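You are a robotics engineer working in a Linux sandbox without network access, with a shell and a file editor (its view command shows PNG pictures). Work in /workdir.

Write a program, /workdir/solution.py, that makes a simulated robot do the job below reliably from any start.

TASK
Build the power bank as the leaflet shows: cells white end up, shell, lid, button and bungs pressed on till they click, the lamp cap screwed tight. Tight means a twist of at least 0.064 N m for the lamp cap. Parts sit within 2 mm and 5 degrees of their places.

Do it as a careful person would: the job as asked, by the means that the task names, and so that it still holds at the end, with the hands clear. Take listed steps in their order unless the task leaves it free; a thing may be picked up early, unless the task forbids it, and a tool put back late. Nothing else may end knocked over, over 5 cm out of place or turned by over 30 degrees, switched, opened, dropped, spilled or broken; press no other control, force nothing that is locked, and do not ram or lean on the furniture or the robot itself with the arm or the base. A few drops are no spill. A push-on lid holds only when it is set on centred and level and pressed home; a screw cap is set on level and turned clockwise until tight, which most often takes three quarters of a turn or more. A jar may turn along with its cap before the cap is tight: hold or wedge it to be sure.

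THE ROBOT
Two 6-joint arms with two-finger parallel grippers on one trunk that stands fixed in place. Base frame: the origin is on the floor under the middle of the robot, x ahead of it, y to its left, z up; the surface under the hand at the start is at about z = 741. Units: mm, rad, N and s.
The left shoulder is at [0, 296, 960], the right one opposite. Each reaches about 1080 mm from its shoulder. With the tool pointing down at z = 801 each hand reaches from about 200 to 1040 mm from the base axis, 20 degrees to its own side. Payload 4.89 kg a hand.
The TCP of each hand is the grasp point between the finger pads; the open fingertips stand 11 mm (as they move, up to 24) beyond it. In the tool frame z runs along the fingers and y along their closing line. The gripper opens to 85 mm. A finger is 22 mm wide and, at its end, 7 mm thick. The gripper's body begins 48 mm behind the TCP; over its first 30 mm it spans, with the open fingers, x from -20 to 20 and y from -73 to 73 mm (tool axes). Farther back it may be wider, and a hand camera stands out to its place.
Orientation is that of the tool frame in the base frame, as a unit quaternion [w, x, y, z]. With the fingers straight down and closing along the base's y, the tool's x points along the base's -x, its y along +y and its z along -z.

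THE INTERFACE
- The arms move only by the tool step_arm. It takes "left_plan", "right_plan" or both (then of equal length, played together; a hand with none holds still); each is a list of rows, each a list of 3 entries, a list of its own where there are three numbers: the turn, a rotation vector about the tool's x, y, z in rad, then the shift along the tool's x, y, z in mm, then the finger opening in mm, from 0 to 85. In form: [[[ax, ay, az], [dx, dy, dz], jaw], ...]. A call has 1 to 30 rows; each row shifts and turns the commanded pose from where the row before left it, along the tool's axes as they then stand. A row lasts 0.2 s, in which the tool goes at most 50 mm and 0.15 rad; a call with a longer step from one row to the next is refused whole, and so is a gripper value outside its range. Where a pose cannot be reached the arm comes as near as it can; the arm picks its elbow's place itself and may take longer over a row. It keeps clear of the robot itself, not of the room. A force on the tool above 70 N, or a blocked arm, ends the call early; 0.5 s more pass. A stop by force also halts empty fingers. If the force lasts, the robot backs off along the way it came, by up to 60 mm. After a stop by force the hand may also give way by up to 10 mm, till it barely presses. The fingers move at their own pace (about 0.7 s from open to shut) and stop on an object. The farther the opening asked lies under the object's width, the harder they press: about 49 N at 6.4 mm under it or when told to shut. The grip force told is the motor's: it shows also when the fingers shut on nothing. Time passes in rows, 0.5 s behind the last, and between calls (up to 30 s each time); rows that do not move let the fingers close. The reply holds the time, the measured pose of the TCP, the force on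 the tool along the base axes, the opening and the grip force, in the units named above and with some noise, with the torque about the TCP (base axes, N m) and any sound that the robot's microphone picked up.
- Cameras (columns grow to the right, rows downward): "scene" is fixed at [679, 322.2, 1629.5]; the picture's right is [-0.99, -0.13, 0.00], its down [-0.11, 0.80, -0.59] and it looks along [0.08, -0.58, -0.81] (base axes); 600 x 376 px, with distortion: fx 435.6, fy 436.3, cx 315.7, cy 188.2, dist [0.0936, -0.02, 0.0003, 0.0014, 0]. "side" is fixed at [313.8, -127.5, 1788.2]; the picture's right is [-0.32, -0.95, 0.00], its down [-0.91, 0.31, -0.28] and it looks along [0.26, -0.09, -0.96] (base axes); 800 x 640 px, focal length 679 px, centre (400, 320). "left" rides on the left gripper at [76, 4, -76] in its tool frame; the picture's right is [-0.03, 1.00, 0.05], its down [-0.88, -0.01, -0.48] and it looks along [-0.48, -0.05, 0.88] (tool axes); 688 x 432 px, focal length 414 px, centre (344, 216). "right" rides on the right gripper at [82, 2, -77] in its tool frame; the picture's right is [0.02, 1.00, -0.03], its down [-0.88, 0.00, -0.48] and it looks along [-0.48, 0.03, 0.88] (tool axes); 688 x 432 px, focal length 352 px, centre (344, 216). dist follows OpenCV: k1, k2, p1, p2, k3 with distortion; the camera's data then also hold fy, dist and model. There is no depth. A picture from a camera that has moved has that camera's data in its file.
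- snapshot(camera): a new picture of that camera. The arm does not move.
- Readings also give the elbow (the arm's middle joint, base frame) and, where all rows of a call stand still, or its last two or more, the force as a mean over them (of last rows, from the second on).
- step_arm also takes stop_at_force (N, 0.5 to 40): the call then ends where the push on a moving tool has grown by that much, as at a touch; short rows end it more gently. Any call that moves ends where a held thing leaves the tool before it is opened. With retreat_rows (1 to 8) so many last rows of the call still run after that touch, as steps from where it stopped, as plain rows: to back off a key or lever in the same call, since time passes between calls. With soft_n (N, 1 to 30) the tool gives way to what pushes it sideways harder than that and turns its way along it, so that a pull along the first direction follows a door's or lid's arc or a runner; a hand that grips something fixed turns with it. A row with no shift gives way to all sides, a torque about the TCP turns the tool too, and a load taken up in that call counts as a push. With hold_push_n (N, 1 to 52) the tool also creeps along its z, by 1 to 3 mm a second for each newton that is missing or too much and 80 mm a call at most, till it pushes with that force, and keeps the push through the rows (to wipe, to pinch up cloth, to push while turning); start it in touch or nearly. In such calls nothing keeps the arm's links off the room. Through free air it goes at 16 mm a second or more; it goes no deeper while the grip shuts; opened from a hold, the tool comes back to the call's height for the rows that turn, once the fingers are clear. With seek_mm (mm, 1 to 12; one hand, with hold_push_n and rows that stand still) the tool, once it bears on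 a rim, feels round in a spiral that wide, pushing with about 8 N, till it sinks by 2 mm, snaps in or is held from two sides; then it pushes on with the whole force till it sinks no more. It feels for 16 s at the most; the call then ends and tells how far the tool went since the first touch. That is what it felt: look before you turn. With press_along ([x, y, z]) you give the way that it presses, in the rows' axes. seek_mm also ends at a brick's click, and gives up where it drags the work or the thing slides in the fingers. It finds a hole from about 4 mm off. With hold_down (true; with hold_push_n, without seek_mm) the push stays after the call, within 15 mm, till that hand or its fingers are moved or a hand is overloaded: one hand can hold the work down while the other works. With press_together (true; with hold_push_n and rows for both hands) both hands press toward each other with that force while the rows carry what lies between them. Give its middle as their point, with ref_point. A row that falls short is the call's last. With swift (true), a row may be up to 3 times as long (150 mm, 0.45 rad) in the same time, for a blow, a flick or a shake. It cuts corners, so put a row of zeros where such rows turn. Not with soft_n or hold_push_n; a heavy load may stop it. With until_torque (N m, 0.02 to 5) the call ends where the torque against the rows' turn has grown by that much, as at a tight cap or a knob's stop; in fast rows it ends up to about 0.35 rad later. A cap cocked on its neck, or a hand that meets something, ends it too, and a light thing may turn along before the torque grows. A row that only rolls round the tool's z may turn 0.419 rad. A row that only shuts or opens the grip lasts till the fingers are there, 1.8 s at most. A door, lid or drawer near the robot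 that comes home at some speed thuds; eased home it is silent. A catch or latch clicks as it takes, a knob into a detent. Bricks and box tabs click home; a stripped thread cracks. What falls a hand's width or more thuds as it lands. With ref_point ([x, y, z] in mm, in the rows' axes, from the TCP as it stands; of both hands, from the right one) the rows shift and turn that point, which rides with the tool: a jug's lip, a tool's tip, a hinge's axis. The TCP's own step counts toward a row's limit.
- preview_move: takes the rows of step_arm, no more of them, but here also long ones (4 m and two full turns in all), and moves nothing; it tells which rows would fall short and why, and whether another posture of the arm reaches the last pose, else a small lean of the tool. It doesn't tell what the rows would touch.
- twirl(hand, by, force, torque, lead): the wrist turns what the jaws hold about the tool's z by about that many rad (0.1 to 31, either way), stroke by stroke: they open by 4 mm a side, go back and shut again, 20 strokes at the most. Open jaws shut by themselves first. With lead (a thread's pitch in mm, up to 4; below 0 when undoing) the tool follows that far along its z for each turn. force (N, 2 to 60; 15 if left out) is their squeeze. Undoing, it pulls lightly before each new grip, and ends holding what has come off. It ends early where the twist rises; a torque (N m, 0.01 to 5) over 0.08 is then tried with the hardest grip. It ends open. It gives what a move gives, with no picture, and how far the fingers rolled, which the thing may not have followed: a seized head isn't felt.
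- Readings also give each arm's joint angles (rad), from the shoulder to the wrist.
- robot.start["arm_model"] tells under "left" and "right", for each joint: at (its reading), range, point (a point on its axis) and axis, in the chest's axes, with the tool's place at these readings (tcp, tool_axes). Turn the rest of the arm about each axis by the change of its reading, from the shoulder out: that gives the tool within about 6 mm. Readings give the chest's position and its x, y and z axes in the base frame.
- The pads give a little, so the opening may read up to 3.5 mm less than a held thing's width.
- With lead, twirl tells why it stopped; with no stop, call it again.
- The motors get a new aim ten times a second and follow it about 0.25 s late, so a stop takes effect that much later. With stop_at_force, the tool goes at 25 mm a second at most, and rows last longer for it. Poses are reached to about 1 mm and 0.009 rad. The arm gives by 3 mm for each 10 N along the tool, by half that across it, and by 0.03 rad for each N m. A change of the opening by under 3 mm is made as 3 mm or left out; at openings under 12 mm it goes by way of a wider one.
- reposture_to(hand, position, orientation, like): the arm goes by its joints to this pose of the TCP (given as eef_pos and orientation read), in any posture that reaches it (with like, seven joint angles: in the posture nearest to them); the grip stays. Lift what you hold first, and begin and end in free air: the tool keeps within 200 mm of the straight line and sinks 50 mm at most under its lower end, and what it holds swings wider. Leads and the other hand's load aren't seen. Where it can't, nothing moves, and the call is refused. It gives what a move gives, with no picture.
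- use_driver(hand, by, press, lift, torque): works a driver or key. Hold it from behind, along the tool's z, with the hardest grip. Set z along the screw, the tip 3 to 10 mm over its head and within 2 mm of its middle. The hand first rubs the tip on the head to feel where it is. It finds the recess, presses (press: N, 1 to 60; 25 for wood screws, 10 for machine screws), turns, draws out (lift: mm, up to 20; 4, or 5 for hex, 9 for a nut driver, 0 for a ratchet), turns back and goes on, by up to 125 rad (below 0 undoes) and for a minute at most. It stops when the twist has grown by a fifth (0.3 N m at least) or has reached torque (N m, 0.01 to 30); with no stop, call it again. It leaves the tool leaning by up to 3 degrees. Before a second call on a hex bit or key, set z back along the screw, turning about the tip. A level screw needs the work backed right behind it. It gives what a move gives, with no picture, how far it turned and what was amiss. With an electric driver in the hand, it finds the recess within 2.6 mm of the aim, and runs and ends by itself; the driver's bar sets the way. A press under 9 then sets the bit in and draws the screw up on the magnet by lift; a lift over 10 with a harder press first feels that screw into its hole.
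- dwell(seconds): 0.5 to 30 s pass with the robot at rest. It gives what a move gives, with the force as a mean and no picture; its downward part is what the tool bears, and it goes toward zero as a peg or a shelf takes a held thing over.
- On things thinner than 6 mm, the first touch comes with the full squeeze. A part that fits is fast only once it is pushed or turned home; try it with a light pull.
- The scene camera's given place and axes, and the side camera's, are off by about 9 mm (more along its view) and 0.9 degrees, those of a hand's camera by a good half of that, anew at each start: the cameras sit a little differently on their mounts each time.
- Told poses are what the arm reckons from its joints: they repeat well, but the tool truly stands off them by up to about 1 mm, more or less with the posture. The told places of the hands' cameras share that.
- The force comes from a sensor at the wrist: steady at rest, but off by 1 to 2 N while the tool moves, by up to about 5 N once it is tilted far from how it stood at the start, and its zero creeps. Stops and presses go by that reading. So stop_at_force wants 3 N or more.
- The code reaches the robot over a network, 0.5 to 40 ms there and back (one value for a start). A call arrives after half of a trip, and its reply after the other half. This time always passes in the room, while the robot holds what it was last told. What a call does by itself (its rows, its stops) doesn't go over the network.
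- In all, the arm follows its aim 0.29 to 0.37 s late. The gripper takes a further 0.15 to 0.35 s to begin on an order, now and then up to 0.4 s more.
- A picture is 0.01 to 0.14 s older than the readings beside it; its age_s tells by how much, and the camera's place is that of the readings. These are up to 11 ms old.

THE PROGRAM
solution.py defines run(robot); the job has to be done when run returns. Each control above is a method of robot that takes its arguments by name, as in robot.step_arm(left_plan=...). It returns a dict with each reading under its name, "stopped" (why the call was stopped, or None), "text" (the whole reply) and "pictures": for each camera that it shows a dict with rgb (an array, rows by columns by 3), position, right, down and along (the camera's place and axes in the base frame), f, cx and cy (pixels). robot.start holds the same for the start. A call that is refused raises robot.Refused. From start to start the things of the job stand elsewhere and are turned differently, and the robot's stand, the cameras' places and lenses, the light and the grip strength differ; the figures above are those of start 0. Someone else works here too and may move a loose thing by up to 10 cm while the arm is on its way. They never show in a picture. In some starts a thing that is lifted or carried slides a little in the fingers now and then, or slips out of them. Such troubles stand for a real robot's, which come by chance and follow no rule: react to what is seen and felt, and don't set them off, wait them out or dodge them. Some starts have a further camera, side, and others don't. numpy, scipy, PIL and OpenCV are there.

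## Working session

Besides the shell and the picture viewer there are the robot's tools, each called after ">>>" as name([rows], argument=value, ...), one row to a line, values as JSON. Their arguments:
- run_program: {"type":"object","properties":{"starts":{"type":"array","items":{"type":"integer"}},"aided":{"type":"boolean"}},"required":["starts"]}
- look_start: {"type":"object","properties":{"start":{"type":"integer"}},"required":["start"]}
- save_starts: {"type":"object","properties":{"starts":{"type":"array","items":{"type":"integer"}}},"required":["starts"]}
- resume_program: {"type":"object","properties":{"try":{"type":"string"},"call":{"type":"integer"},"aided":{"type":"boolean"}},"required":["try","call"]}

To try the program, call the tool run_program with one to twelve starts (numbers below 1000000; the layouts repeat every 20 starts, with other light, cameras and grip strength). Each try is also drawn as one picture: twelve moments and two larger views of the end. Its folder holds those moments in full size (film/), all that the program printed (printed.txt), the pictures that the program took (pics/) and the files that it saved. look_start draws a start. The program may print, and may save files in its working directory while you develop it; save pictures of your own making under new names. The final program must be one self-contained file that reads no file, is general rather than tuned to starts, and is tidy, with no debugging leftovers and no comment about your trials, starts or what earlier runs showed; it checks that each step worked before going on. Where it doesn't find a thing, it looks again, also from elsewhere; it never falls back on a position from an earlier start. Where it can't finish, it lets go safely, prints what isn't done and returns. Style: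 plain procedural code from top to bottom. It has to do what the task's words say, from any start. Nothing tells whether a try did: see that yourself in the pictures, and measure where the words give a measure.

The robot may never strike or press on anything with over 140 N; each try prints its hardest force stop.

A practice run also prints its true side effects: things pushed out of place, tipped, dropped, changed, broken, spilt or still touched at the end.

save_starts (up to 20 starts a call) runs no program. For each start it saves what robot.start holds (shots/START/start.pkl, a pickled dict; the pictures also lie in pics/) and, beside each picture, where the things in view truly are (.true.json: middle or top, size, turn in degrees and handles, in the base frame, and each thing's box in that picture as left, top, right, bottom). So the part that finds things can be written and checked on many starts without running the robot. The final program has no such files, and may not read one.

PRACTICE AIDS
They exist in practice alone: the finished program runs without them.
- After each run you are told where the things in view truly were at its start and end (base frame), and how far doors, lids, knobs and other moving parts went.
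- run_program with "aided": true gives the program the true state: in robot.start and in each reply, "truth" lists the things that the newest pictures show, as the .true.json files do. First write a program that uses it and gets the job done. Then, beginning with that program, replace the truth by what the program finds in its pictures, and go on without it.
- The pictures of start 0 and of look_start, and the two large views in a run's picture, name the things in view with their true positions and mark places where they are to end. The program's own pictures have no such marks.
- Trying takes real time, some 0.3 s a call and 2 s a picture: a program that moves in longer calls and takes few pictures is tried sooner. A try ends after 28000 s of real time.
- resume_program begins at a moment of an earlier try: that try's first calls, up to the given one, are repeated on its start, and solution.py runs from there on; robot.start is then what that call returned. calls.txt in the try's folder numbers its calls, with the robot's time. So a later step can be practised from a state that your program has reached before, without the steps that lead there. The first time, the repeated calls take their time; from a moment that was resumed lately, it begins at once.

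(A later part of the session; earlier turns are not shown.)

```bash
cd /workdir/dev; cat src/d_*.py src/e_*.py
```

```text
# ---------------------------------------------------------------- moving

def told(hand):
    return told_pose(STATE["reply"], hand)


def told_load(hand):
    return told(hand) @ STATE[hand]["load"]["grip"]


def opening(hand):
    return STATE["reply"][hand + "_opening"]


def grips(hand, hold):
    """Whether the fingers press on something of about this hold's width."""
    width = hold["width"] * STATE["scale"]
    return opening(hand) > max(width - 10, width / 2) and STATE["reply"][hand + "_grasp_force"] > 3.5


def listen(reply):
    STATE["sounds"] += re.findall("snap|click|pop", str(reply.get("heard")))
    return reply


def resync(hand):
    """Takes the pose that the arm was stopped at as the one it is told to keep."""
    arm, pose = STATE[hand], told(hand)
    if length(rotation_vector(invert(pose) @ arm["aim"])) < 0.012:
        pose[:3, :3] = arm["aim"][:3, :3]
    arm.update(aim=pose, sent=pose, trim=np.eye(4))


def command(side, control, **arguments):
    try:
        STATE["reply"] = listen(getattr(STATE["robot"], control)(**arguments))
    except STATE["robot"].Refused as refusal:
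        resync(side)
        raise Trouble(f"the {side} arm refused a move: {refusal}") from None


def lose(kind, pose, why):
    """Gives up this go, and notes that the part has to be looked for, starting from this pose."""
    STATE["astray"][kind] = pose
    raise Trouble(f"the {kind} {why}")


def follow(hand, poses, jaw=None, **options):
    """Plays the poses as rows. Tells whether a stop ended them."""
    arm = STATE[hand]
    if jaw is not None:
        arm["jaw"] = float(np.clip(jaw, 0, 85))
    for first in range(0, len(poses), 30):
        rows = []
        for pose in poses[first:first + 30]:
            move = invert(arm["sent"]) @ pose @ arm["trim"]
            rows.append([rotation_vector(move).tolist(), move[:3, 3].tolist(), arm["jaw"]])
            arm.update(aim=pose, sent=pose @ arm["trim"])
        command(hand, "step_arm", **{hand + "_plan": rows}, **options)
        stopped = bool(STATE["reply"]["stopped"])
        if stopped or "hold_push_n" in options:
            resync(hand)
        if arm["load"] and not grips(hand, arm["load"]["hold"]):
            load, arm["load"] = arm["load"], None
            lose(load["kind"], told(hand) @ load["grip"], "slipped out of the fingers")
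        if stopped:
            return True
    return False


def line(hand, start, end, stride=45.0):
    """Poses on the straight way between two, turning so that the wrist stays within its range."""
    rolls = roll_of(hand, start), roll_of(hand, end)
    count = max(1, int(np.ceil(length(end[:3, 3] - start[:3, 3]) / stride)))
    while count < 200:
        poses = []
        for t in np.arange(1, count) / count:
            between = (1 - t) * start + t * end
            poses.append(rolled_pose(hand, between[:3, 3], unit(between[:3, 2]), (1 - t) * rolls[0] + t * rolls[1]))
        poses.append(end)
        steepest = max(length(rotation_vector(invert(a) @ b)) for a, b in zip([start] + poses, poses))
        if steepest < 0.14:
            return poses
        count = int(count * steepest / 0.135) + 1
    raise Trouble(f"the {hand} wrist cannot turn that way")


def glide(hand, goal, stride=45.0, jaw=None, **options):
    return follow(hand, line(hand, STATE[hand]["aim"], goal, stride), jaw, **options)


def settle(hand, goal):
    """Goes gently to a pose and makes up for what the arm misses it by, also in the moves that follow.
    Tells whether it touched something."""
    arm = STATE[hand]
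    point = arm["load"]["grip"][:3, 3] if arm["load"] else np.zeros(3)
    stopped = glide(hand, goal, 5, stop_at_force=8)
    for _ in range(7):
        miss = apply(goal, point) - apply(told(hand), point)
        if stopped or length(miss[:2]) < 0.33 and abs(miss[2]) < 0.8:
            break
        arm["trim"] = invert(goal) @ shift(*0.7 * miss) @ goal @ arm["trim"]
        stopped = follow(hand, [goal])
    return stopped


def set_jaw(hand, jaw):
    follow(hand, [STATE[hand]["aim"]], jaw)


def load_balls(hand):
    load = STATE[hand]["load"]
    return None if load is None else moved_balls(load["grip"], load["balls"])


def raised(pose, jaw, load=None):
    """The pose lifted till the empty hand passes over everything, or a load over what stands near."""
    balls = moved_balls(pose, hand_balls(jaw) if load is None else np.vstack([hand_balls(jaw), load]))
    floor = np.full(len(balls), STATE["table"] + (TRANSIT if load is None else CARRY))
    for thing in [] if load is None else STATE["things"]:
        hull, middle = hull_of(thing["kind"], thing["pose"]), middle_of(thing["kind"], thing["pose"])
        apart = length(balls[:, :2] - middle[:2]) - balls[:, 3] - length((hull - middle)[:, :2]).max()
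        floor = np.maximum(floor, hull[:, 2].max() + 30 - 1.5 * np.maximum(apart - 25, 0))
    return shift(0, 0, max(0, (floor + balls[:, 3] - balls[:, 2]).max())) @ pose


def route(hand, goal, jaw):
    """A way up, across and down that keeps clear of the room: straight, by a detour or back the way the hand came."""
    start, trail, load = STATE[hand]["aim"], STATE[hand]["trail"], load_balls(hand)
    first, last = raised(start, jaw, load), raised(goal, jaw, load)
    stride, sag = (45, 0) if load is None else (25, 200)
    ends = [(pose[:3, 2], roll_of(hand, pose)) for pose in (first, last)]
    level = np.array([0, 0, -1.0]), (ends[0][1] + ends[1][1]) / 2
    hubs = [[]]
    if "bench" in STATE:
        for way in (90, 180):
            forward = shift(*-way * STATE["bench"][:3, 1])
            hubs += [[forward @ first], [forward @ last], [forward @ first, forward @ last]]
        for point in apply(STATE["bench"], DETOURS):
            hubs += [[rolled_pose(hand, point, *turn) for turn in turns] for turns in ([level], [ends[0], level, ends[1]])]
    least = min(2.0, room_gap(hand, first, jaw, load), room_gap(hand, last, jaw, load)) - 2
    for hub in hubs + [trail[:count] for count in range(1, len(trail) + 1)]:
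        stops = [first] + hub + [last]
        across = [pose for a, b in zip(stops, stops[1:]) for pose in line(hand, a, b, stride)]
        across = [raised(shift(0, 0, -sag) @ pose, jaw, load) for pose in across]
        if all(room_gap(hand, pose, jaw, load) >= least for pose in across):
            STATE[hand]["trail"] = (stops[-2::-1] + trail)[:20]
            stops = [start, first, first] + across + [last, goal, goal]
            return [pose for a, b in zip(stops, stops[1:]) for pose in line(hand, a, b, stride + 1)]
    STATE[hand]["shy"] += 6
    raise Trouble(f"no free way for the {hand} hand")


def travel(hand, goal, jaw=None):
    """Takes the hand over the things to a pose in free air."""
    STATE[hand]["trim"] = np.eye(4)
    for _ in range(2):
        if follow(hand, route(hand, goal, STATE[hand]["jaw"] if jaw is None else jaw), jaw):
            STATE["knocks"] += 1
            raise (Trouble if STATE["knocks"] < 2 else Stuck)(f"the {hand} arm met something on its way")
        miss = invert(goal) @ told(hand)
        if length(miss[:3, 3]) < 3 and length(rotation_vector(miss)) < 0.025:
            return
        resync(hand)
    raise Trouble(f"the {hand} hand did not get to its place")


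def park(hand):
    side = 1 if hand == "left" else -1
    point = np.array([370, 450 if hand == "left" else -170, 1230.0])
    if length(STATE[hand]["aim"][:3, 3] - point) > 20:
        travel(hand, rolled_pose(hand, point, np.array([0, 0, -1.0]), side * -0.2), 85)
    note_parked(hand)


def take_turn(hand):
    """Gets the other arm out of this one's way."""
    park(OTHER[hand])


# ---------------------------------------------------------------- pictures

CHANNELS = {"grey": (.33, .34, .33), "purple": (.5, -1, .5), "warm": (.7, .3, -1), "lemon": (-.6, 1.3, -.7),
            "red": (1, -.7, -.3), "teal": (-1.1, .8, .3), "green": (-.9, 1.5, -.6)}
PAINTS = {"purple": (245, 295, .3), "red": (-25, 24, .4), "orange": (0, 40, .4), "yellow": (39, 66, .5),
          "green": (85, 170, .17), "teal": (150, 204, .38)}       # least and greatest hue, least saturation


def camera_pose(picture):
    pose = shift(*picture["position"])
    pose[:3, :3] = Rotation.from_matrix(np.array([picture["right"], picture["down"], picture["along"]]).T).as_matrix()
    return pose


def snap(hand):
    picture = listen(STATE["robot"].snapshot(camera=hand))["pictures"][hand]
    return prepared({"hand": hand, "rgb": picture["rgb"], "told": camera_pose(picture), "f": picture["f"],
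                     "centre": np.array([picture["cx"] - .5, picture["cy"] - .5]), "jaw": opening(hand)})


def prepared(view):
    """Masks the hand's own fingers and takes out the colour cast, which their grey shows."""
    arm, tool = STATE[view["hand"]], tool_at(view)
    tip, half = tip_depth(view["jaw"]), view["jaw"] / 2
    pads, free = None, np.zeros(view["rgb"].shape[:2], np.uint8)
    free[2:-2, 2:-2] = 1
    for side in (-1, 1):
        pads = paint(view, apply(tool, box(16, 3, tip - 34, tip - 12, 0, side * (half + 3.5))), pads)
        pad = box(23.5, 9, tip - 40, tip, 0, side * (half + 3.9))
        link = np.vstack([box(20, 12, tip - 9, tip - 6, 0, side * (half + 8)),
                          box(26, 24, tip - 50, tip - 38, 0, side * (half + 11))])
        knuckle = np.vstack([box(34, 22, tip - 52, tip - 42, 0, side * (half + 11)),
                             box(40, 60, -66, -50, 0, side * 45)])
        for body in (pad, link, knuckle):
            paint(view, apply(tool, body), free, 0)
    white = arm.setdefault("white", view["rgb"][pads > 0].mean(0))
    return {**view, "rgb": view["rgb"] * np.float32(white.mean() / white), "free": free}


def eye(view):
    return view["told"] @ STATE[view["hand"]]["error"]


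def tool_at(view):
    return view["told"] @ invert(STATE[view["hand"]]["mount"])


def project(view, points, camera=None):
    local = apply(invert(eye(view) if camera is None else camera), points)
    return local[..., :2] / np.maximum(local[..., 2:], 1) * view["f"] + view["centre"]


def on_level(view, pixels, z):
    flat = (np.asarray(pixels, float) - view["centre"]) / view["f"]
    camera = eye(view)
    way = np.concatenate([flat, np.ones(flat.shape[:-1] + (1,))], -1) @ camera[:3, :3].T
    return camera[:3, 3] + way * (z - camera[2, 3]) / np.minimum(way[..., 2:], -0.05)


def sample(image, pixels, how=cv2.INTER_LINEAR):
    grid = np.asarray(pixels, np.float32)
    flat = grid.reshape(-1, 1, 2) if grid.ndim < 3 else grid
    values = [cv2.remap(image, rows, None, how) for rows in np.array_split(flat, 1 + len(flat) // 30000)]
    return np.concatenate(values).reshape(grid.shape[:-1] + image.shape[2:])


def shows(view, points):
    """Which of the points lie in the picture and clear of the fingers."""
    return sample(view["free"], project(view, points), cv2.INTER_NEAREST) > 0


def channel(view, name):
    if name not in view:
        view[name] = cv2.GaussianBlur(view["rgb"] @ np.float32(CHANNELS[name]), (0, 0), 0.7)
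    return view[name]


def silhouette(view, points):
    return cv2.convexHull(np.clip(project(view, points), -5000, 5000).astype(np.float32))


def paint(view, points, mask=None, value=1):
    """Fills the outline of a convex body in a mask."""
    mask = np.zeros(view["rgb"].shape[:2], np.uint8) if mask is None else mask
    return cv2.fillConvexPoly(mask, np.round(silhouette(view, points) * 8).astype(np.int32), value, shift=3)


def painted(view, colour):
    """The mask of the pixels that have this colour."""
    if "paints" not in view:
        hue, saturation, value = cv2.split(cv2.cvtColor(cv2.GaussianBlur(view["rgb"], (0, 0), 0.7), cv2.COLOR_RGB2HSV))
        masks = {name: ((hue - low) % 360 < high - low) & (saturation > least) & (saturation * value > 9)
                 for name, (low, high, least) in PAINTS.items()}
        masks["green"] &= value < 0.8 * np.median(value)
        masks["black"] = (value < 0.55 * np.median(value)) & (saturation * value < 14)
        view["paints"] = {name: mask & (view["free"] > 0) for name, mask in masks.items()}
    return view["paints"][colour]


def spots(view, z, radius, sign):
    """The places on a level where bright (sign 1) or dark (sign -1) round spots show, the clearest first."""
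    corner = on_level(view, view["centre"], z) - [450, 450, 0]
    square = rectangle(100, 100, 0, 450, 450)
    warp = cv2.getPerspectiveTransform(np.float32(project(view, corner + square)), np.float32(square[:, :2]))
    image = cv2.warpPerspective(np.log(channel(view, "grey") + 25), warp, (900, 900), borderMode=cv2.BORDER_REPLICATE)
    disc = np.float32(np.clip(radius + 0.5 - np.hypot(*np.mgrid[-24:25, -24:25]), 0, 1))
    kernel = disc - cv2.GaussianBlur(disc, (0, 0), 2.2)
    strength = cv2.filter2D(image, -1, sign * kernel / kernel[kernel > 0].sum())
    strength *= cv2.warpPerspective(view["free"], warp, (900, 900))
    rows, columns = np.nonzero((strength >= cv2.dilate(strength, np.ones((15, 15)))) & (strength > 0.06))
    return corner + np.stack([columns, rows, 0 * rows], 1)[np.argsort(-strength[rows, columns])[:120]]


def grids(points, sizes):
    """The places (pose, scale, count) where points form the two rows of four of the cells, best first."""
    flat = points[:, 0] + 1j * points[:, 1]
    model = np.array([complex(x, y) for x, y in CELL_GRID])
    apart = np.abs(flat[:, None] - flat)
    found = []
    for i, j in zip(*np.nonzero((apart > 75 * sizes[0]) & (apart < 75 * sizes[1]))):
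        miss = np.abs((flat[i] + (model - model[0]) * (flat[j] - flat[i]) / 75)[:, None] - flat)
        hit = miss.min(1) < 3.5
        if hit.sum() >= 6:
            turn, middle = np.polyfit(model[hit], flat[miss.argmin(1)[hit]], 1)
            found.append((upright([middle.real, middle.imag, points[0, 2]], np.angle(turn)), abs(turn),
                          hit.sum() - miss.min(1)[hit].mean() / 4))
    return sorted(found, key=lambda item: -item[2])


def outline_samples(view, camera, pose, size, loops):
    """Points on a part's outlines with their outward directions in the picture, loop by loop."""
    source = apply(invert(pose), camera[:3, 3]) / size
    for loop in loops:
        corners = loop["points"]
        if loop["facing"] and loop["facing"] * (source[2] - corners[0, 2]) < 0.15 * length(source):
            continue
        pixels = project(view, apply(pose, corners * size), camera).astype(np.float32)
        order = cv2.convexHull(pixels, returnPoints=False).ravel()
        points, normals = [], []
        for i, j in zip(order, np.roll(order, -1)):
            span = length(corners[j] - corners[i])
            trim = min(loop.get("round", 0) / span, 0.4)
            count = int(np.clip(max(span / 2.5, length(pixels[j] - pixels[i]) / 5), 1, 24))
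            t = trim + (1 - 2 * trim) * (np.arange(count)[:, None] + .5) / count
            points += list(corners[i] * (1 - t) + corners[j] * t)
            normals += [unit((pixels[j] - pixels[i])[::-1] * [1, -1])] * count
        points, normals = np.array(points), np.array(normals)
        seen = sample(view["free"], project(view, apply(pose, points * size), camera), cv2.INTER_NEAREST) > 0
        if "well" in loop:
            depth, radius = loop["well"]
            mouth = points + (source - points) * depth / (source[2] - points[:, 2:])
            seen &= length((mouth - corners.mean(0))[:, :2]) < radius
        if seen.any():
            yield points[seen], normals[seen], loop


def signed(fall, sign):
    return sign * fall if sign else np.abs(fall)


def edge_points(image, pixels, normals, sign, reach):
    """The steepest fall (sign 1), rise (sign -1) or either (sign 0) of the image along each outward normal."""
    steps = np.arange(-reach - 1, reach + 1.01, 0.25)
    profile = sample(image, pixels[:, None] + steps[:, None] * normals[:, None], cv2.INTER_CUBIC)
    slope = signed(profile[:, :-4] - profile[:, 4:], sign)
    best = np.clip(slope.argmax(1), 1, slope.shape[1] - 2)
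    before, peak, after = (slope[np.arange(len(best)), best + k] for k in (-1, 0, 1))
    offset = steps[best + 2] + 0.125 * np.clip((before - after) / np.minimum(before - 2 * peak + after, -1e-6), -2, 2)
    return pixels + offset[:, None] * normals, (np.abs(offset) < reach) & (peak > 3.5)


def fit(views, loops, pose, axes, spread, reaches=(6, 3, 2)):
    """Moves a part till its outlines lie on the pictures' edges.

    spread gives the uncertainty of the shift and the turn in the frame axes, then,
    if wanted, of the scale and of the camera's shift and turn; 0 holds a value fixed.
    Returns the pose, the share of the outline that was met, the scale and the camera's error.
    """
    spread = np.r_[spread, np.zeros(13 - len(spread))]

    def unpack(free):
        x = np.zeros(13)
        x[spread > 0] = free * spread[spread > 0]
        return (axes @ shift(*x[:3]) @ spin(*x[3:6]) @ invert(axes) @ pose, STATE["scale"] * (1 + x[6]),
                shift(*x[7:10]) @ spin(*x[10:]))

    def misses(free):
        place, size, off = unpack(free)
        return np.concatenate([((project(view, apply(place, points * size), camera @ off) - edges) * normals).sum(1)
                               for view, camera, points, edges, normals in matches])

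    free = np.zeros((spread > 0).sum())
    for reach in reaches:
        place, size, off = unpack(free)
        matches, total = [], 0
        for view in views:
            camera, found = eye(view) @ off, []
            for points, normals, loop in outline_samples(view, camera, place, size, loops):
                pixels = project(view, apply(place, points * size), camera)
                edges, good = edge_points(channel(view, loop["channel"]), pixels, normals, loop["sign"], reach)
                found.append((points[good], edges[good], normals[good]))
                total += len(points)
            if found:
                matches.append((view, eye(view), *map(np.concatenate, zip(*found))))
        if sum(len(match[2]) for match in matches) < max(8, total / 5):
            return pose, 0.0, STATE["scale"], np.eye(4)
        soft = max(0.5, reach / 4)
        free = least_squares(lambda x: np.r_[soft * np.arcsinh(misses(x) / soft), 0.6 * x], free,
                             loss="soft_l1", f_scale=2 * soft, max_nfev=12, xtol=1e-3).x
    place, size, off = unpack(free)
    return place, (np.abs(misses(free)) < 1).sum() / total, size, off


def ranked(views, loops, poses):
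    """Poses that look much alike, sorted by how well their outlines meet the pictures' edges."""
    poses = np.array(poses)
    scores = np.zeros(len(poses))
    for view in views:
        for points, normals, loop in outline_samples(view, eye(view), poses[len(poses) // 2], STATE["scale"], loops):
            pixels = project(view, np.einsum("pij,nj->pni", poses[:, :3, :3], points * STATE["scale"])
                             + poses[:, None, :3, 3])
            image = channel(view, loop["channel"])
            fall = signed(sample(image, pixels - 2 * normals) - sample(image, pixels + 2 * normals), loop["sign"])
            scores += (np.clip(fall, -10, 25) * sample(view["free"], pixels, cv2.INTER_NEAREST)).sum(1)
    return poses[np.argsort(-scores)]
```

```bash
cd /workdir/dev; cat src/f_*.py; head -n 220 src/g_*.py
```

```text
# ---------------------------------------------------------------- getting to know the bench

def heading_to(hand, point):
    out = point - STATE[hand]["base"]
    return np.arctan2(out[1], out[0])


def look_at(hand, target, yaw, tilt, distance, aside=0.0, low=False):
    """A picture of the target from that far and as near that side as reach and room allow, or None."""
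    arm = STATE[hand]
    options = [(turn, lean) for turn in np.arange(-5, 6) * 0.25 for lean in np.arange(9) * 0.12]
    for turn, lean in sorted(options, key=lambda option: np.hypot(0.4 * option[0], option[1])):
        pose = spin(0, 0, yaw + turn) @ spin(0, tilt - lean, 0) @ DOWN
        pose[:3, 3] = target - apply(pose @ arm["mount"] @ arm["error"], [aside, -0.08 * distance, distance])
        pose = raised(pose, 85.0, np.array([[0, 0, 30, 20.0]]) if low else None)
        if room_gap(hand, pose, 85.0) > 12:
            travel(hand, pose, 85)
            return snap(hand)
    return None


def holder_in(view, z):
    """The holder's pose and scale as they seem on a level, or None."""
    grey = channel(view, "grey")
    deck = np.array([[x, y, HOLDER_TOP] for x in (47, 60) for y in (-12, 0, 12)]
                    + [[x, 0, HOLDER_TOP] for x in (-42, -17, 8)])
    found = []
    for pose, size, count in grids(spots(view, z, 6, 1), (0.78, 1.25))[:12]:
        for place in (pose, pose @ spin(0, 0, np.pi)):
            place = place @ shift(-CELLS_X * size, 0, 0)
            points = apply(place, deck * size)
            shade = sample(grey, project(view, points)).mean() / np.median(grey)
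            if shade < 0.6 and shows(view, points).all():
                found.append((shade - 0.15 * count, place, size))
    return min(found, key=lambda item: item[0])[1:] if found else None


def set_bench(holder):
    """Takes the table's height and the bench's direction from the holder in its jig."""
    STATE["table"] = holder[2, 3] - 2.3 - 10 * STATE["scale"]
    STATE["bench"] = upright([*holder[:2, 3], STATE["table"]], yaw_of(holder) + (np.pi if holder[1, 0] > 0 else 0))
    STATE["leaflet"] = STATE["bench"] @ EASEL, (-320, 0, -150), (320, 330, 0)
    STATE["next leaflet"] = STATE["bench"] @ EASEL, (-1100, 0, -150), (-490, 330, 0)
    STATE["things"] = [{"kind": "holder", "pose": holder, "fitted": True}]


def calibrate(hand):
    """Finds the error of the hand's camera from pictures of the holder from several sides.

    Returns the holder's pose as this arm reckons it and the kit's scale.
    """
    take_turn(hand)
    arm, pose = STATE[hand], STATE["things"][0]["pose"]
    marks = np.array([[x + CELLS_X, y, 0] for x, y in CELL_GRID])
    middle = apply(pose, marks.mean(0))
    sights = []
    for yaw, tilt, distance, aside in ((1.45, 0.5, 225, 0), (1.2, 0.0, 225, 0), (0, 0.1, 330, -110), (0, 0.1, 230, 70),
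                                       (-1.2, 0.0, 225, 0), (-1.45, 0.5, 225, 0)):
        view = look_at(hand, middle, heading_to(hand, middle) + yaw, tilt, distance, aside)
        found = view and holder_in(view, pose[2, 3])
        if found:
            sights.append((view, apply(found[0], marks * found[1])))
    sights = [(view, points) for view, points in sights
              if length(points - np.median([other for _, other in sights], axis=0)).max() < 19]
    if len(sights) < 4:
        raise Trouble(f"the {hand} camera saw the holder too seldom")
    spread = np.array([20, 20, 20, 0.1, 0.1, 5, 5, 5, 0.01, 0.01, 0.01])

    def unpack(x):
        x = x * spread
        return (upright(middle + x[:3], x[3]) @ shift(*-middle) @ pose, STATE["scale"] + x[4],
                arm["error"] @ shift(*x[5:8]) @ spin(*x[8:]))

    def misses(x):
        place, size, error = unpack(x)
        return np.concatenate([(project(view, apply(place, marks * size), view["told"] @ error)
                                - project(view, points)).ravel() for view, points in sights] + [2 * x])

    scale = STATE["scale"]
    pose, STATE["scale"], arm["error"] = unpack(least_squares(misses, np.zeros(11), loss="soft_l1").x)
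    pose, share, size, off = fit([view for view, _ in sights], PARTS["holder"]["loops"], pose, upright(middle, 0),
                                 [5, 5, 5, 0, 0, 0.05, 0.05, 5, 5, 5, 0.02, 0.02, 0.02], (5, 3, 2, 1.5))
    arm["error"], STATE["scale"] = arm["error"] @ off if share > 0.6 else np.eye(4), scale
    if share <= 0.6:
        raise Trouble(f"the {hand} camera's pictures of the holder do not agree")
    return pose, size


def find_holder():
    """Finds the holder, and with it the kit's scale, the bench and the right camera's error."""
    for x, y, yaw in ((740, -170, 0), (660, -280, 0), (760, -20, 0.3), (560, -150, 0), (850, -250, 0), (600, -400, 0)):
        view = look_at("right", np.array([x, y, STATE["table"]]), yaw, 0.2, 470)
        found = view and holder_in(view, STATE["table"] + 12)
        if found:
            set_bench(found[0])
            try:
                pose, STATE["scale"] = calibrate("right")
                STATE["right"]["reckoning"] = np.eye(4)
                return set_bench(pose)
            except SETBACKS as trouble:
                print(trouble)
    raise Stuck("the cell holder was not found")


def enlist_left():
    """Finds how the left arm's reckoning differs from the right one's. Without that it stays idle."""
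    try:
        pose, size = calibrate("left")
        STATE["left"]["reckoning"] = shift(*(pose - STATE["things"][0]["pose"])[:3, 3])
        note("left", six(invert(STATE["things"][0]["pose"]) @ pose), 100 * (size / STATE["scale"] - 1))
    except SETBACKS as trouble:
        print(trouble)


# ---------------------------------------------------------------- finding the parts

def hull_of(kind, pose=STANDING):
    return apply(pose, PARTS[kind]["hull"] * STATE["scale"])


def middle_of(kind, pose):
    corners = hull_of(kind)
    return apply(pose, (corners.min(0) + corners.max(0)) / 2)


def resting(kind, rest, point, yaw, lift=0.0):
    """The pose of a part that lies in this way with its middle over a point of the table."""
    solids = np.array(PARTS[kind]["solids"]) * STATE["scale"]
    foot = (solids[:, :3] @ rest[2, :3] - solids[:, 3:6] @ np.abs(rest[2, :3])).min()
    x, y, _ = middle_of(kind, rest)
    return upright([*point[:2], STATE["table"] + lift - foot], yaw) @ shift(-x, -y, 0) @ rest


def coat_of(kind):
    return [body * STATE["scale"] for body in PARTS[kind].get("coat", [PARTS[kind]["hull"]])]


def held_loops(kind):
    return PARTS[kind].get("held", PARTS[kind]["loops"])


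def end_for_end(kind, pose):
    return pose @ shift(*2 * coat_of(kind)[0].mean(0)) @ DOWN


def padded(thing, margin):
    corners = hull_of(thing["kind"])
    return apply(thing["pose"], corners + margin * np.sign(np.round(corners - corners.mean(0), 3)))


def loose(kind):
    return [thing for thing in STATE["things"] if thing["kind"] == kind and not thing["fitted"]]


def fitted(kind):
    return [thing for thing in STATE["things"] if thing["kind"] == kind and thing["fitted"]]


def missing():
    return [kind for kind, part in PARTS.items() if len(loose(kind) + fitted(kind)) < part["count"]]


def forget(thing):
    STATE["things"] = [other for other in STATE["things"] if other is not thing]


def things_gap(balls, things):
    """The least distance from the balls to these things."""
    least = 99.0
    for thing in things:
        local = apply(invert(thing["pose"]), balls[:, :3])
        if (length(local) - balls[:, 3]).min() < 125 + least:
            solids = np.array(PARTS[thing["kind"]]["solids"])[:, None] * STATE["scale"]
            outside = np.abs(local - solids[..., :3]) - solids[..., 3:6]
            beside = outside[..., :2] + solids[..., 6:]
            beside = length(np.maximum(beside, 0)) + np.minimum(beside.max(-1), 0) - solids[..., 6]
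            both = np.stack([beside, outside[..., 2]], -1)
            least = min(least, (length(np.maximum(both, 0)) + np.minimum(both.max(-1), 0) - balls[:, 3]).min())
    return least


def blob_guesses(kind, view):
    """Poses whose silhouettes cover a patch of the part's colour."""
    part = PARTS[kind]
    mask = cv2.morphologyEx(painted(view, part["colour"]).astype(np.uint8), cv2.MORPH_OPEN, np.ones((2, 2)))
    for contour in cv2.findContours(mask, cv2.RETR_EXTERNAL, cv2.CHAIN_APPROX_SIMPLE)[0]:
        blob = cv2.convexHull(contour).astype(np.float32) - 0.5
        area, (centre, _, _) = cv2.contourArea(blob), cv2.minAreaRect(blob)
        for rest in part["sought"] if area > 25 else []:
            start = on_level(view, centre, middle_of(kind, resting(kind, rest, (0, 0), 0))[2])

            def misfit(x):
                outline = silhouette(view, hull_of(kind, resting(kind, rest, start[:2] + x[:2], x[2] / 30)))
                common = cv2.intersectConvexConvex(blob, outline)[0]
                return 1 - common / (area + cv2.contourArea(outline) - common)

            first = min((np.array([0, 0, 30 * yaw]) for yaw in np.arange(0, np.pi, 0.2)), key=misfit)
            if misfit(first) < 0.62:
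                best = minimize(misfit, first, method="Nelder-Mead",
                                options={"initial_simplex": first + 3 * np.eye(4, 3), "xatol": .3, "fatol": .01})
                if best.fun < 0.45:
                    yield resting(kind, rest, start[:2] + best.x[:2], best.x[2] / 30)


def shade(view, pose, marks):
    """How bright these points of a part show against the table; hidden ones count as in between."""
    points, grey = apply(pose, marks * STATE["scale"]), channel(view, "grey")
    return np.where(shows(view, points), sample(grey, project(view, points)) / np.median(grey[::8, ::8]), 0.7).mean()


def guesses(kind, view):
    """The poses at which a picture seems to show such a part."""
    table, scale = STATE["table"], STATE["scale"]
    if "sought" in PARTS[kind]:
        yield from blob_guesses(kind, view)
    if kind == "cell":
        for point in spots(view, table + 2 + 64 * scale, 7 * scale, 1):
            pose = resting(kind, STANDING, point, 0, 2)
            if painted(view, "purple")[paint(view, hull_of(kind, pose)) > 0].mean() > 0.1:
                yield pose
    if kind == "board":
        for stand in STATE["stands"][-3:]:
            for middle in (-42, 0, 42):
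                yield ranked([view], PORTS, [
                    resting(kind, STANDING, apply(stand, [(middle + x) * scale, y, 0]), yaw_of(stand) + yaw, 4)
                    for x in range(-10, 11) for y in range(-6, 7) for yaw in (-0.1, 0, 0.1)])[0]
    if kind == "lid":
        for point in spots(view, table + 17 * scale, 8.4 * scale, 1)[:30]:
            poses = [upright([*point[:2], table], yaw) @ shift(-NECK_X * scale, 0, 0) for yaw in np.arange(0, 6.28, 0.03)]
            if shade(view, poses[0], circle(19, 11.5, NECK_X)) < 0.6:
                yield min(poses, key=lambda pose: shade(view, pose, box(80, 48, 11.5, 11.5, 24)))
    if kind == "cap":
        for point in spots(view, table + 11 * scale, 13.5 * scale, 1)[:40]:
            yield resting(kind, STANDING, point, 0)
    if kind == "spacer":
        for pose, _, _ in grids(spots(view, table + 5 + 10 * scale, 5.4 * scale, -1), (0.93 * scale, 1.07 * scale))[:12:4]:
            yield resting(kind, STANDING, pose[:3, 3], yaw_of(pose), 5)


def overturned(kind, view):
    """The poses at which a picture seems to show the hollow of the cap or the pockets of the spacer."""
    scale = STATE["scale"]
    points = spots(view, STATE["table"] + 15.5 * scale, 10 * scale, -1)
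    if kind == "cap":
        return [resting(kind, DOWN, point, 0) for point in points[:30]]
    return [resting(kind, DOWN, pose[:3, 3], yaw_of(pose)) for pose, _, _ in grids(points, (0.9 * scale, 1.1 * scale))[:12:4]]


def upside_down(views, shell):
    """Whether the shell's large letters, which belong above the small ones, show below them."""
    rows = np.array([[[x, 27.5, side * z] for x in range(-44, 45)] for side in (1, -1) for z in (6, 8, 10, 12, 19)])
    middle, evidence = shell @ shift(*middle_of("shell", STANDING)), 0.0
    for view in views:
        source = apply(invert(middle), eye(view)[:3, 3])
        points = apply(middle, rows * [1, np.sign(source[1]), 1] * STATE["scale"])
        seen = shows(view, points).all(0)
        if abs(source[1]) > 30 + 0.35 * length(source) and seen.mean() > 0.5:
            shades = sample(view["rgb"], project(view, points))[:, seen, 0].mean(1).reshape(2, 5)
            above, below = shades[:, :4].mean(1) - shades[:, 4]
            evidence += below - above
    return evidence > 5


def refined(kind, views, pose, reaches=(6, 3, 2), askew=False):
    """A part's pose fitted to the pictures, and the share of its outline that they bear out."""
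    axes = upright(middle_of(kind, pose), yaw_of(pose))
    if askew:
        return fit(views, held_loops(kind), pose, axes, [4, 4, 1.5, 0.04, 0.04, 0.1], reaches)[:2]
    standing = tilt_of(pose) < 0.5
    lean = 0.04 if standing and kind in CARDS else 0
    lift = 4.0 if kind in ("spacer", "plate") else 2.0 if standing and kind == "cell" else 0.3
    turn = 0 if standing and PARTS[kind]["turns"] is ALL_ROUND else 0.15
    pose, share, _, _ = fit(views, PARTS[kind]["loops"], pose, axes, [6, 6, lift, 0, lean, turn], reaches)
    if lean:
        top = shift(*2 * middle_of(kind, STANDING))
        pose = upright((pose @ top)[:3, 3], yaw_of(pose)) @ invert(top)
    if kind == "shell" and upside_down(views, pose):
        pose = end_for_end(kind, pose)
    return pose, share


def detect(kind, views, finder=guesses):
    """All that looks like this part, as (pose, share), the likeliest first."""
    found = []
    for view in views:
        for pose in finder(kind, view):
            middle = middle_of(kind, pose)
            if on_bench(view, middle) and not any(length(middle - middle_of(kind, other)) < 9 and share > 0.75
                                                  for other, share in found):
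                pose, share = refined(kind, [view], pose)
                if share > 0.5:
                    found.append(refined(kind, [v for v in views if v is view or shows(v, hull_of(kind, pose)).mean() > .6],
                                         pose, (5, 3, 2)))
    best = []
    for pose, share in sorted(found, key=lambda item: -item[1]):
        if share > 0.4 and all(length(middle_of(kind, pose) - middle_of(kind, other)) > 15 for other, _ in best):
            best.append((pose, share))
    return best


def on_bench(view, point):
    """Whether a point lies over the free table and not behind a leaflet, whose drawings look like parts."""
    for leaflet, low, high in (STATE["leaflet"], STATE["next leaflet"]):
        source, end = apply(invert(leaflet), [eye(view)[:3, 3], point])
        crossing = source + (end - source) * source[2] / (source[2] - end[2])
        if end[2] < 0 < source[2] and low[0] < crossing[0] < high[0] and low[1] < crossing[1] < high[1]:
            return False
    x, y, _ = apply(invert(STATE["bench"]), point)
    return NEXT_X - 180 < x < WALL_X and FRONT_Y < y < WALL_Y


def foreign(pose):
    """Whether this place lies among the things of the next job."""
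    return (invert(STATE["bench"]) @ pose)[0, 3] < NEXT_X


def find_leaflet(views):
    """Narrows the room kept for the leaflet to where its edges show. Tells whether they did."""
    def edges(size):
        return [loop(rectangle(420, 297, 0, 0, 148.5) * size / STATE["scale"], "grey")]

    pose = ranked(views, edges(1), [STATE["bench"] @ upright([0, y, 0], yaw) @ spin(1.08, 0, 0)
                                    for y in range(160, 240) for yaw in np.arange(-0.04, 0.041, 0.01)])[0]
    grown = ranked(views, edges(1), [pose @ shift(x, 0, 0) @ np.diag([size, size, 1, 1]) for x in range(-150, 151, 3)
                                     for size in np.arange(0.88, 1.125, 0.01)])[0]
    size, pose[:3, 3] = length(grown[:3, 0]), grown[:3, 3]
    pose, share, _, _ = fit(views, edges(size), pose, upright(pose[:3, 3], yaw_of(pose)), [5, 5, 0, 0.02, 0, 0.02])
    if share > 0.5:
        STATE["leaflet"] = pose, (-212 * size, -3, -150), (212 * size, 300 * size, 1)
    return share > 0.5


def add_loose(kind, pose, share=1.0, **more):
    STATE["things"].append({"kind": kind, "pose": pose, "share": share, "fitted": False, "askew": False, "fetched": False,
```

```bash
cd /workdir/dev; tail -n +221 src/g_*.py; cat src/h_*.py
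```

```text
                            **more})


def unclaimed(kind, pose):
    """Whether no known thing stands where this part seems to be."""
    middle = np.array([[*middle_of(kind, pose)[:2], STATE["table"] + z, 0] for z in (3, 8, 12, 30)])
    return things_gap(middle, STATE["things"]) > 1.5


def take_stock(views):
    """Lists the missing parts that the pictures show, but for those that may have fallen."""
    for kind in missing():
        for pose, share in [] if kind in STATE["astray"] else detect(kind, views):
            wanted = PARTS[kind]["count"] - len(fitted(kind)) - len(loose(kind))
            if unclaimed(kind, pose) and not foreign(pose) and (wanted > 0 or wanted > -2 and share > 0.7):
                add_loose(kind, pose, share)
                if kind in CARDS:
                    STATE["stands"].append(pose)


def survey():
    """Looks the whole table over, from other places each time. Returns the pictures."""
    take_turn("right")
    bench, (turn, nudge) = STATE["bench"], ((0, 0), (0.5, 40), (-0.5, -40), (1.2, 0))[STATE["surveys"] % 4]
    STATE["surveys"] += 1
    views = [look_at("right", apply(bench, [x + nudge, y + nudge / 2, 0]), yaw_of(bench) + np.pi / 2 + turn, 0.25, 440)
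             for x, y in ((-310, -170), (-310, 150), (-30, 150), (250, 150), (250, -170), (-30, -170))]
    return [view for view in views if view]


def find_parts():
    """Finds the leaflet and lists the loose parts."""
    found = False
    for _ in range(2):
        if missing() or not found:
            views = survey()
            found = found or find_leaflet(views)
            take_stock(views)
            note("missing", missing(), found, STATE["scale"], STATE["table"])


# ---------------------------------------------------------------- finding a part that has fallen or been moved

def stray_paint(kind, view):
    """The picture as 1 where the part's colour shows on no known thing like it, 0 where it may be hidden, else -1."""
    evidence = -np.float32(view["free"])
    for thing in STATE["things"]:
        paint(view, padded(thing, 0), evidence, -0.2)
    mask = cv2.morphologyEx(np.uint8(painted(view, PARTS[kind]["colour"])), cv2.MORPH_CLOSE, np.ones((3, 3)))
    cv2.drawContours(evidence, cv2.findContours(mask, cv2.RETR_EXTERNAL, cv2.CHAIN_APPROX_SIMPLE)[0], -1, 1, -1)
    for other in WARM if kind in WARM else (kind,):
        for thing in loose(other) + (fitted(other) if other in SMALL or kind not in SMALL else []):
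            paint(view, padded(thing, 2), evidence, 0)
    return {**view, "rgb": evidence}


def stray_points(marked):
    """For each patch of colour, the point on its line of sight that the other pictures bear out best."""
    heights, points = np.arange(2, 125, 2), []
    blurred = [cv2.blur(view["rgb"], (7, 7)) for view in marked]
    for view in marked:
        _, _, stats, centres = cv2.connectedComponentsWithStats(np.uint8(view["rgb"] > 0))
        for centre in centres[1:][stats[1:, cv2.CC_STAT_AREA] > 25]:
            ray = np.array([on_level(view, centre, STATE["table"] + z) for z in heights])
            votes = sum(sample(image, project(other, ray)) for other, image in zip(marked, blurred)) - heights / 120
            point = ray[votes > votes.max() - 0.15].mean(0)
            if votes.max() > 0.3 and on_bench(view, point):
                points.append((votes.max(), point))
    points.sort(key=lambda item: -item[0])
    return [point for i, (_, point) in enumerate(points) if all(length(point - other) > 9 for _, other in points[:i])]


def silhouette_fit(kind, marked, point, rounds):
    """The pose near a point in which the part best covers its colour in the pictures, and how well it does."""
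    coat = coat_of(kind)
    corners, centre = np.vstack(coat), coat[0].mean(0)
    radius, patches = length(corners - centre).max(), []
    for view in marked:
        zoom = 28 / radius * length(eye(view)[:3, 3] - point) / view["f"]
        offset = 40 - zoom * project(view, point)
        patches.append({**view, "f": zoom * view["f"], "centre": zoom * view["centre"] + offset,
                        "rgb": cv2.warpAffine(view["rgb"], np.column_stack([zoom * np.eye(2), offset]), (80, 80))})
    evidence = np.array([patch["rgb"] for patch in patches])
    coloured, bare = np.maximum(evidence, 0).ravel(), np.maximum(-evidence, 0).ravel()

    def placed(turn, x):
        return shift(*point + radius * x[:3]) @ spin(*x[3:]) @ turn @ shift(*-centre)

    def overlap(pose):
        cover = np.zeros_like(evidence)
        for patch, mask in zip(patches, cover):
            for body in coat:
                paint(patch, apply(pose, body), mask)
        above = apply(pose, corners)[:, 2].min() - STATE["table"]
        return cover.ravel() @ coloured / (1 + coloured.sum() + cover.ravel() @ bare) - 0.01 * abs(min(above, 4))

    groups = [[spin(0, 0, yaw) @ rest @ flip for yaw in ALL_ROUND]
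              for rest in (STANDING, ON_END, ON_SIDE) for flip in (STANDING, spin(np.pi, 0, 0) if rest is not ON_END else DOWN)]
    groups += [[spin(*turn) for turn in Rotation.random(100, random_state=seed).as_rotvec()] for seed in range(3)]
    poses = []
    for group in groups:
        x = np.zeros(6)
        turn = max(group, key=lambda turn: overlap(placed(turn, x)))
        for stride in (0.2, -0.08)[:rounds]:
            x = minimize(lambda x: -overlap(placed(turn, x)), x, method="Nelder-Mead",
                         options={"initial_simplex": x + stride * np.eye(7, 6), "maxfev": 160}).x
        poses.append(placed(turn, x))
    pose = max(poses, key=overlap)
    return pose, overlap(pose)


def end_contrast(kind, views, pose):
    """How clearly the marks of the part's end show where this pose has them; below 0 if they should and do not."""
    name, high, low, facing = PARTS[kind]["ends"]
    points, contrasts = apply(pose, np.array([high, low]) * STATE["scale"]), []
    for view in views:
        slant = facing * unit(eye(view)[:3, 3] - points[1].mean(0)) @ pose[:3, 2] if facing else 1
        if slant > 0.3 and shows(view, points).all():
            (high, low), grey = (sample(channel(view, one), project(view, points)).mean(1) for one in (name, "grey"))
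            contrasts.append((high - low) / grey.sum() - 0.13)
    return max(contrasts, default=0.0)


def right_way_round(kind, views, pose):
    """Of the poses with this silhouette, the one that the marks show, or else the handiest, fitted to the edges."""
    ways = np.linspace(-0.2, 0.2, 27) * max(20, np.ptp(hull_of(kind)[:, 2]))
    poses = [ranked(views, held_loops(kind), [end @ upright([0, 0, way], yaw) for way in ways])[0]
             for yaw in (BOTH_WAYS if kind == "lid" else (0,)) for end in (pose, end_for_end(kind, pose))]
    poses, shares = zip(*[refined(kind, views, pose, (5, 3, 2), askew=True) for pose in poses])
    pose = poses[kind == "shell" and bool(upside_down(views, poses[0]))]
    if "ends" in PARTS[kind]:
        note("ends", *[end_contrast(kind, views, pose) for pose in poses], "shares", *shares)
        pose = poses[np.argmax([end_contrast(kind, views, pose) + share / 2 + 0.03 * pose[2, 2]
                                for pose, share in zip(poses, shares)])]
    if kind == "divider":
        pose = max(poses, key=lambda pose: pose[:3, 2] @ (unit(STATE["right"]["base"] - pose[:3, 3]) + [0, 0, 3]))
    if PARTS[kind]["turns"] is ALL_ROUND:
        pose = pose @ spin(0, 0, np.arctan2(pose[2, 1], pose[2, 0]))
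    return pose


def sightings(kind, views, near=None):
    """Where the pictures show such a part that is not on the list, however it lies, as (pose, merit), best first.

    Near a given point, each is worked out with care.
    """
    found = []
    if "colour" in PARTS[kind]:
        marked = [stray_paint(kind, view) for view in views]
        points = [point for point in stray_points(marked) if near is None or length((point - near)[:2]) < 50]
        found = [silhouette_fit(kind, marked, point, 0) for point in points[:25]]
        if found and near is not None:
            found = [silhouette_fit(kind, marked, points[np.argmax([merit for _, merit in found])], 2)]
    else:
        loops = PARTS[kind]["loops"]
        starts = [ranked(views, loops, [shift(*way * unit((eye(view) - pose)[:3, 3])) @ pose for way in range(-8, 40)])[0]
                  for view in views for finder in (guesses, overturned) for pose, _ in detect(kind, [view], finder)[:3]]
        starts = [pose for pose in starts if unclaimed(kind, pose)]
        if kind in STATE["astray"]:
            starts.append(ranked(views, loops, [shift(0, 0, -fall) @ STATE["astray"][kind] for fall in range(-15, 130)])[0])
        found = [fit([view for view in views if shows(view, hull_of(kind, pose)).mean() > 0.5], loops, pose, pose,
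                     [4, 4, 4, 0.1, 0.1, 0.1])[:2] for pose in starts if near is None or length((pose[:3, 3] - near)[:2]) < 50]
    return sorted(found, key=lambda item: -item[1])


def look_round(point, turns, tilt, distance, low=False):
    take_turn("right")
    views = [look_at("right", point, heading_to("right", point) + turn, tilt, distance, low=low) for turn in turns]
    return [view for view in views if view]


def examine(kind, pose, merit):
    """How well close pictures all round a sighted part bear it out, from 0 to 2, and its pose in them."""
    point, found = middle_of(kind, pose), []
    views = look_round(point, (2.3, 0.8, -0.8, -2.3), -0.3, 190 + length(np.ptp(hull_of(kind), axis=0)), low=True)
    if kind in CARDS and tilt_of(pose) < 0.01 and refined(kind, views, pose)[1] > 0.7:
        return 2.0, refined(kind, views, pose)[0]       # it stands in a slot, which hides its foot
    for pose, merit in sightings(kind, views, point)[:1] + [(pose, merit / 2)]:
        pose = right_way_round(kind, views, pose)
        share = refined(kind, views, pose, (2,), askew=True)[1]
        note("examined", kind, merit, share, six(invert(STATE["bench"]) @ pose)[:3], np.degrees(tilt_of(pose)))
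        found.append((merit + share - (0.6 if kind in SMALL else 0.3) * foreign(pose), pose))
    return max(found, key=lambda item: item[0])


def search(kind):
    """Looks for a part round the place where it was last, then all over the table, and lists it if it is found."""
    last, seen, best, found = STATE["astray"].get(kind), [], 1.0, None
    sure = 1.5 if kind in SMALL else 1.3
    for attempt in range(3):
        if attempt or last is None:
            views = survey()
        else:
            views = look_round(np.r_[middle_of(kind, last)[:2], STATE["table"] + 20], (1.1, 0, -1.1), 0.2, 360)
        take_stock(views)
        if last is None and loose(kind):
            return
        standing = [(pose, share) for pose, share in detect(kind, views) if unclaimed(kind, pose)]
        for pose, merit in sorted(sightings(kind, views)[:4] + standing[:3], key=lambda item: foreign(item[0]) - item[1]):
            middle = middle_of(kind, pose)
            note("sighting", kind, merit, apply(invert(STATE["bench"]), middle))
            if best < sure and merit > 0.3 and all(length(middle - other) > 20 for other in seen):
                seen.append(middle)
                best, found = max((best, found), examine(kind, pose, merit), key=lambda item: item[0])
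        if best >= sure:
            break
    STATE["astray"].pop(kind, None)
    if found is None:
        take_stock(views)
    else:
        adopt(kind, found)


def squared(kind, pose):
    """The pose as lying square on a face, and on the table, if it nearly does."""
    middle, axis = shift(*middle_of(kind, pose)), pose[:3, np.abs(pose[2, :3]).argmax()]
    square = middle @ spin(*np.cross(axis, [0, 0, np.sign(axis[2])])) @ invert(middle) @ pose
    if length(hull_of(kind, pose) - hull_of(kind, square)).max() > (4 if kind in CARDS else 2.5):
        return pose
    lift = (square - resting(kind, spin(*rotation_vector(square)), (0, 0), 0))[2, 3]
    return shift(0, 0, -lift if lift < 2 else 0) @ square


def adopt(kind, pose):
    """Lists a part as it was found."""
    pose = squared(kind, pose)
    askew = tilt_of(pose) > 0.02
    add_loose(kind, pose if askew else upright(pose[:3, 3], yaw_of(pose)), askew=askew)


# ---------------------------------------------------------------- choosing a grip

def grip_of(hold):
    """The tool's pose in the part's frame."""
    scale = STATE["scale"]
    tool = DOWN @ spin(0, hold["tilt"], 0)
    pad = apply(tool, [[x, 0, tip_depth(hold["width"] * scale) - z] for x in range(-11, 12) for z in range(30)])
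    lift = hold["low"] * scale - pad[:, 2].min()
    middle = pad[pad[:, 2] + lift <= hold["high"] * scale, 0].mean()
    place = upright([*np.multiply(hold["point"], scale), lift], hold["yaw"])
    return invert(hold["frame"]) @ place @ shift(hold["aside"] - middle, 0, 0) @ tool


def jaw_for(hold):
    return min(85.0, hold["width"] * STATE["scale"] + hold["spare"])


def hand_gap(tool, jaw, things):
    """The room in mm that the hand has to spare from the table and these things."""
    balls = moved_balls(tool, hand_balls(jaw))
    large = balls[:, 3] > 10
    balls[:, 3] += 3 * large
    return min((balls[:, 2] - balls[:, 3] - 12 * large).min() - STATE["table"] + 2.5, things_gap(balls, things))


def backed(tool, distance):
    return tool @ shift(0, 0, -distance)


def holds_of(kind, pose, askew=False):
    """The holds on a part. If it lies askew, the same faces may also be taken from whichever side is up."""
    holds = PARTS[kind]["holds"]
    for plain in [way for way in holds if askew and way["tilt"] == way["aside"] == 0]:
        centre = invert(plain["frame"]) @ upright([*plain["point"], (plain["low"] + plain["high"]) / 2], plain["yaw"])
        up = (pose @ centre)[2]
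        frame = invert(centre @ spin(0, np.arctan2(up[0], up[2]), 0))
        (x, y, z), frame[:3, 3] = -frame[:3, 3], 0
        heights = apply(frame, PARTS[kind]["hull"])[:, 2]
        low = max(z - 7, heights.min() + min(1.5, np.ptp(heights) - 2.5))
        tilts = FLAT + (-.57, -.75) + (STEEP if np.ptp(heights) > 2.5 else (.3, -.3))   # only a pad's corner holds a card
        holds = holds + hold(plain["width"], low, z + 1, [(x, y)], BOTH_WAYS, tilts, (0, -3, 3), plain["cost"],
                             frame=frame, spare=9, squeeze=plain["squeeze"], fetch=plain["fetch"])
    return [{**way, "grip": grip_of(way)} for way in holds]


def access(hand, kind, pose, hold, others):
    """The best way to have this hold on a part at this pose, as (cost, tool pose); the cost is infinite if there is none."""
    jaw, grip = jaw_for(hold), hold["grip"]
    best = np.inf, None
    for turn in PARTS[kind]["turns"]:
        tool = pose @ spin(0, 0, turn) @ grip
        if tool[2, 2] > -0.4 or abs(tool[2, 1]) > 0.7:
            continue
        cost = 0.3 * abs(roll_of(hand, tool)) + 10 * abs(tool[2, 1])
        cost += sum(6 / (1 + (length(apply(snag, PADS) - apply(tool, PADS)).mean() / 12) ** 2) for snag in STATE["snags"])
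        room = cost < best[0] and min(room_gap(hand, place, jaw) for place in (tool, raised(backed(tool, LOOK_BACK), jaw)))
        if room > 5:
            gap = min(hand_gap(tool, hold["width"] * STATE["scale"], others),
                      *[hand_gap(backed(tool, back), jaw, others) for back in (0, 12, 25, 45)])
            sweep = np.vstack([moved_balls(backed(tool, back), hand_balls(jaw)) for back in range(0, 16, 3)])
            own = things_gap(sweep, [{"kind": kind, "pose": pose}])
            cost += 0.2 * max(0, 20 - room) + 2 * max(0, 3 - gap, 2 - own) + 0.1 * max(0, 10 - gap)
            if min(gap, own) > 0.3 and cost < best[0]:
                best = cost, tool
    return best


def plan(thing, goals, fetching=False, pose=None, among=None):
    """The best hand and hold to take a thing from where it is, or from a given pose, to one of the goals, or None."""
    kind, others = thing["kind"], [other for other in among or STATE["things"] if other is not thing]
    pose = thing["pose"] if pose is None else pose
    best = {"cost": np.inf}
    for hold in sorted(holds_of(kind, pose, thing["askew"]), key=lambda hold: hold["cost"]):
        for hand, extra in (("right", 0), ("left", 3 if fetching or kind in CARDS else np.inf)):
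            cost = hold["cost"] + extra + STATE[hand]["shy"]
            if cost < best["cost"] and "reckoning" in STATE[hand] and (fetching or not hold["fetch"]):
                taking, take = access(hand, kind, pose, hold, others)
                for goal, far in goals:
                    if cost + taking + far < best["cost"]:
                        putting, put = access(hand, kind, goal, hold, others)
                        if cost + taking + far + putting < best["cost"]:
                            best = {"cost": cost + taking + far + putting, "hand": hand, "hold": hold, "take": take,
                                    "goal": put @ invert(hold["grip"])}
    return best if "hand" in best else None
```

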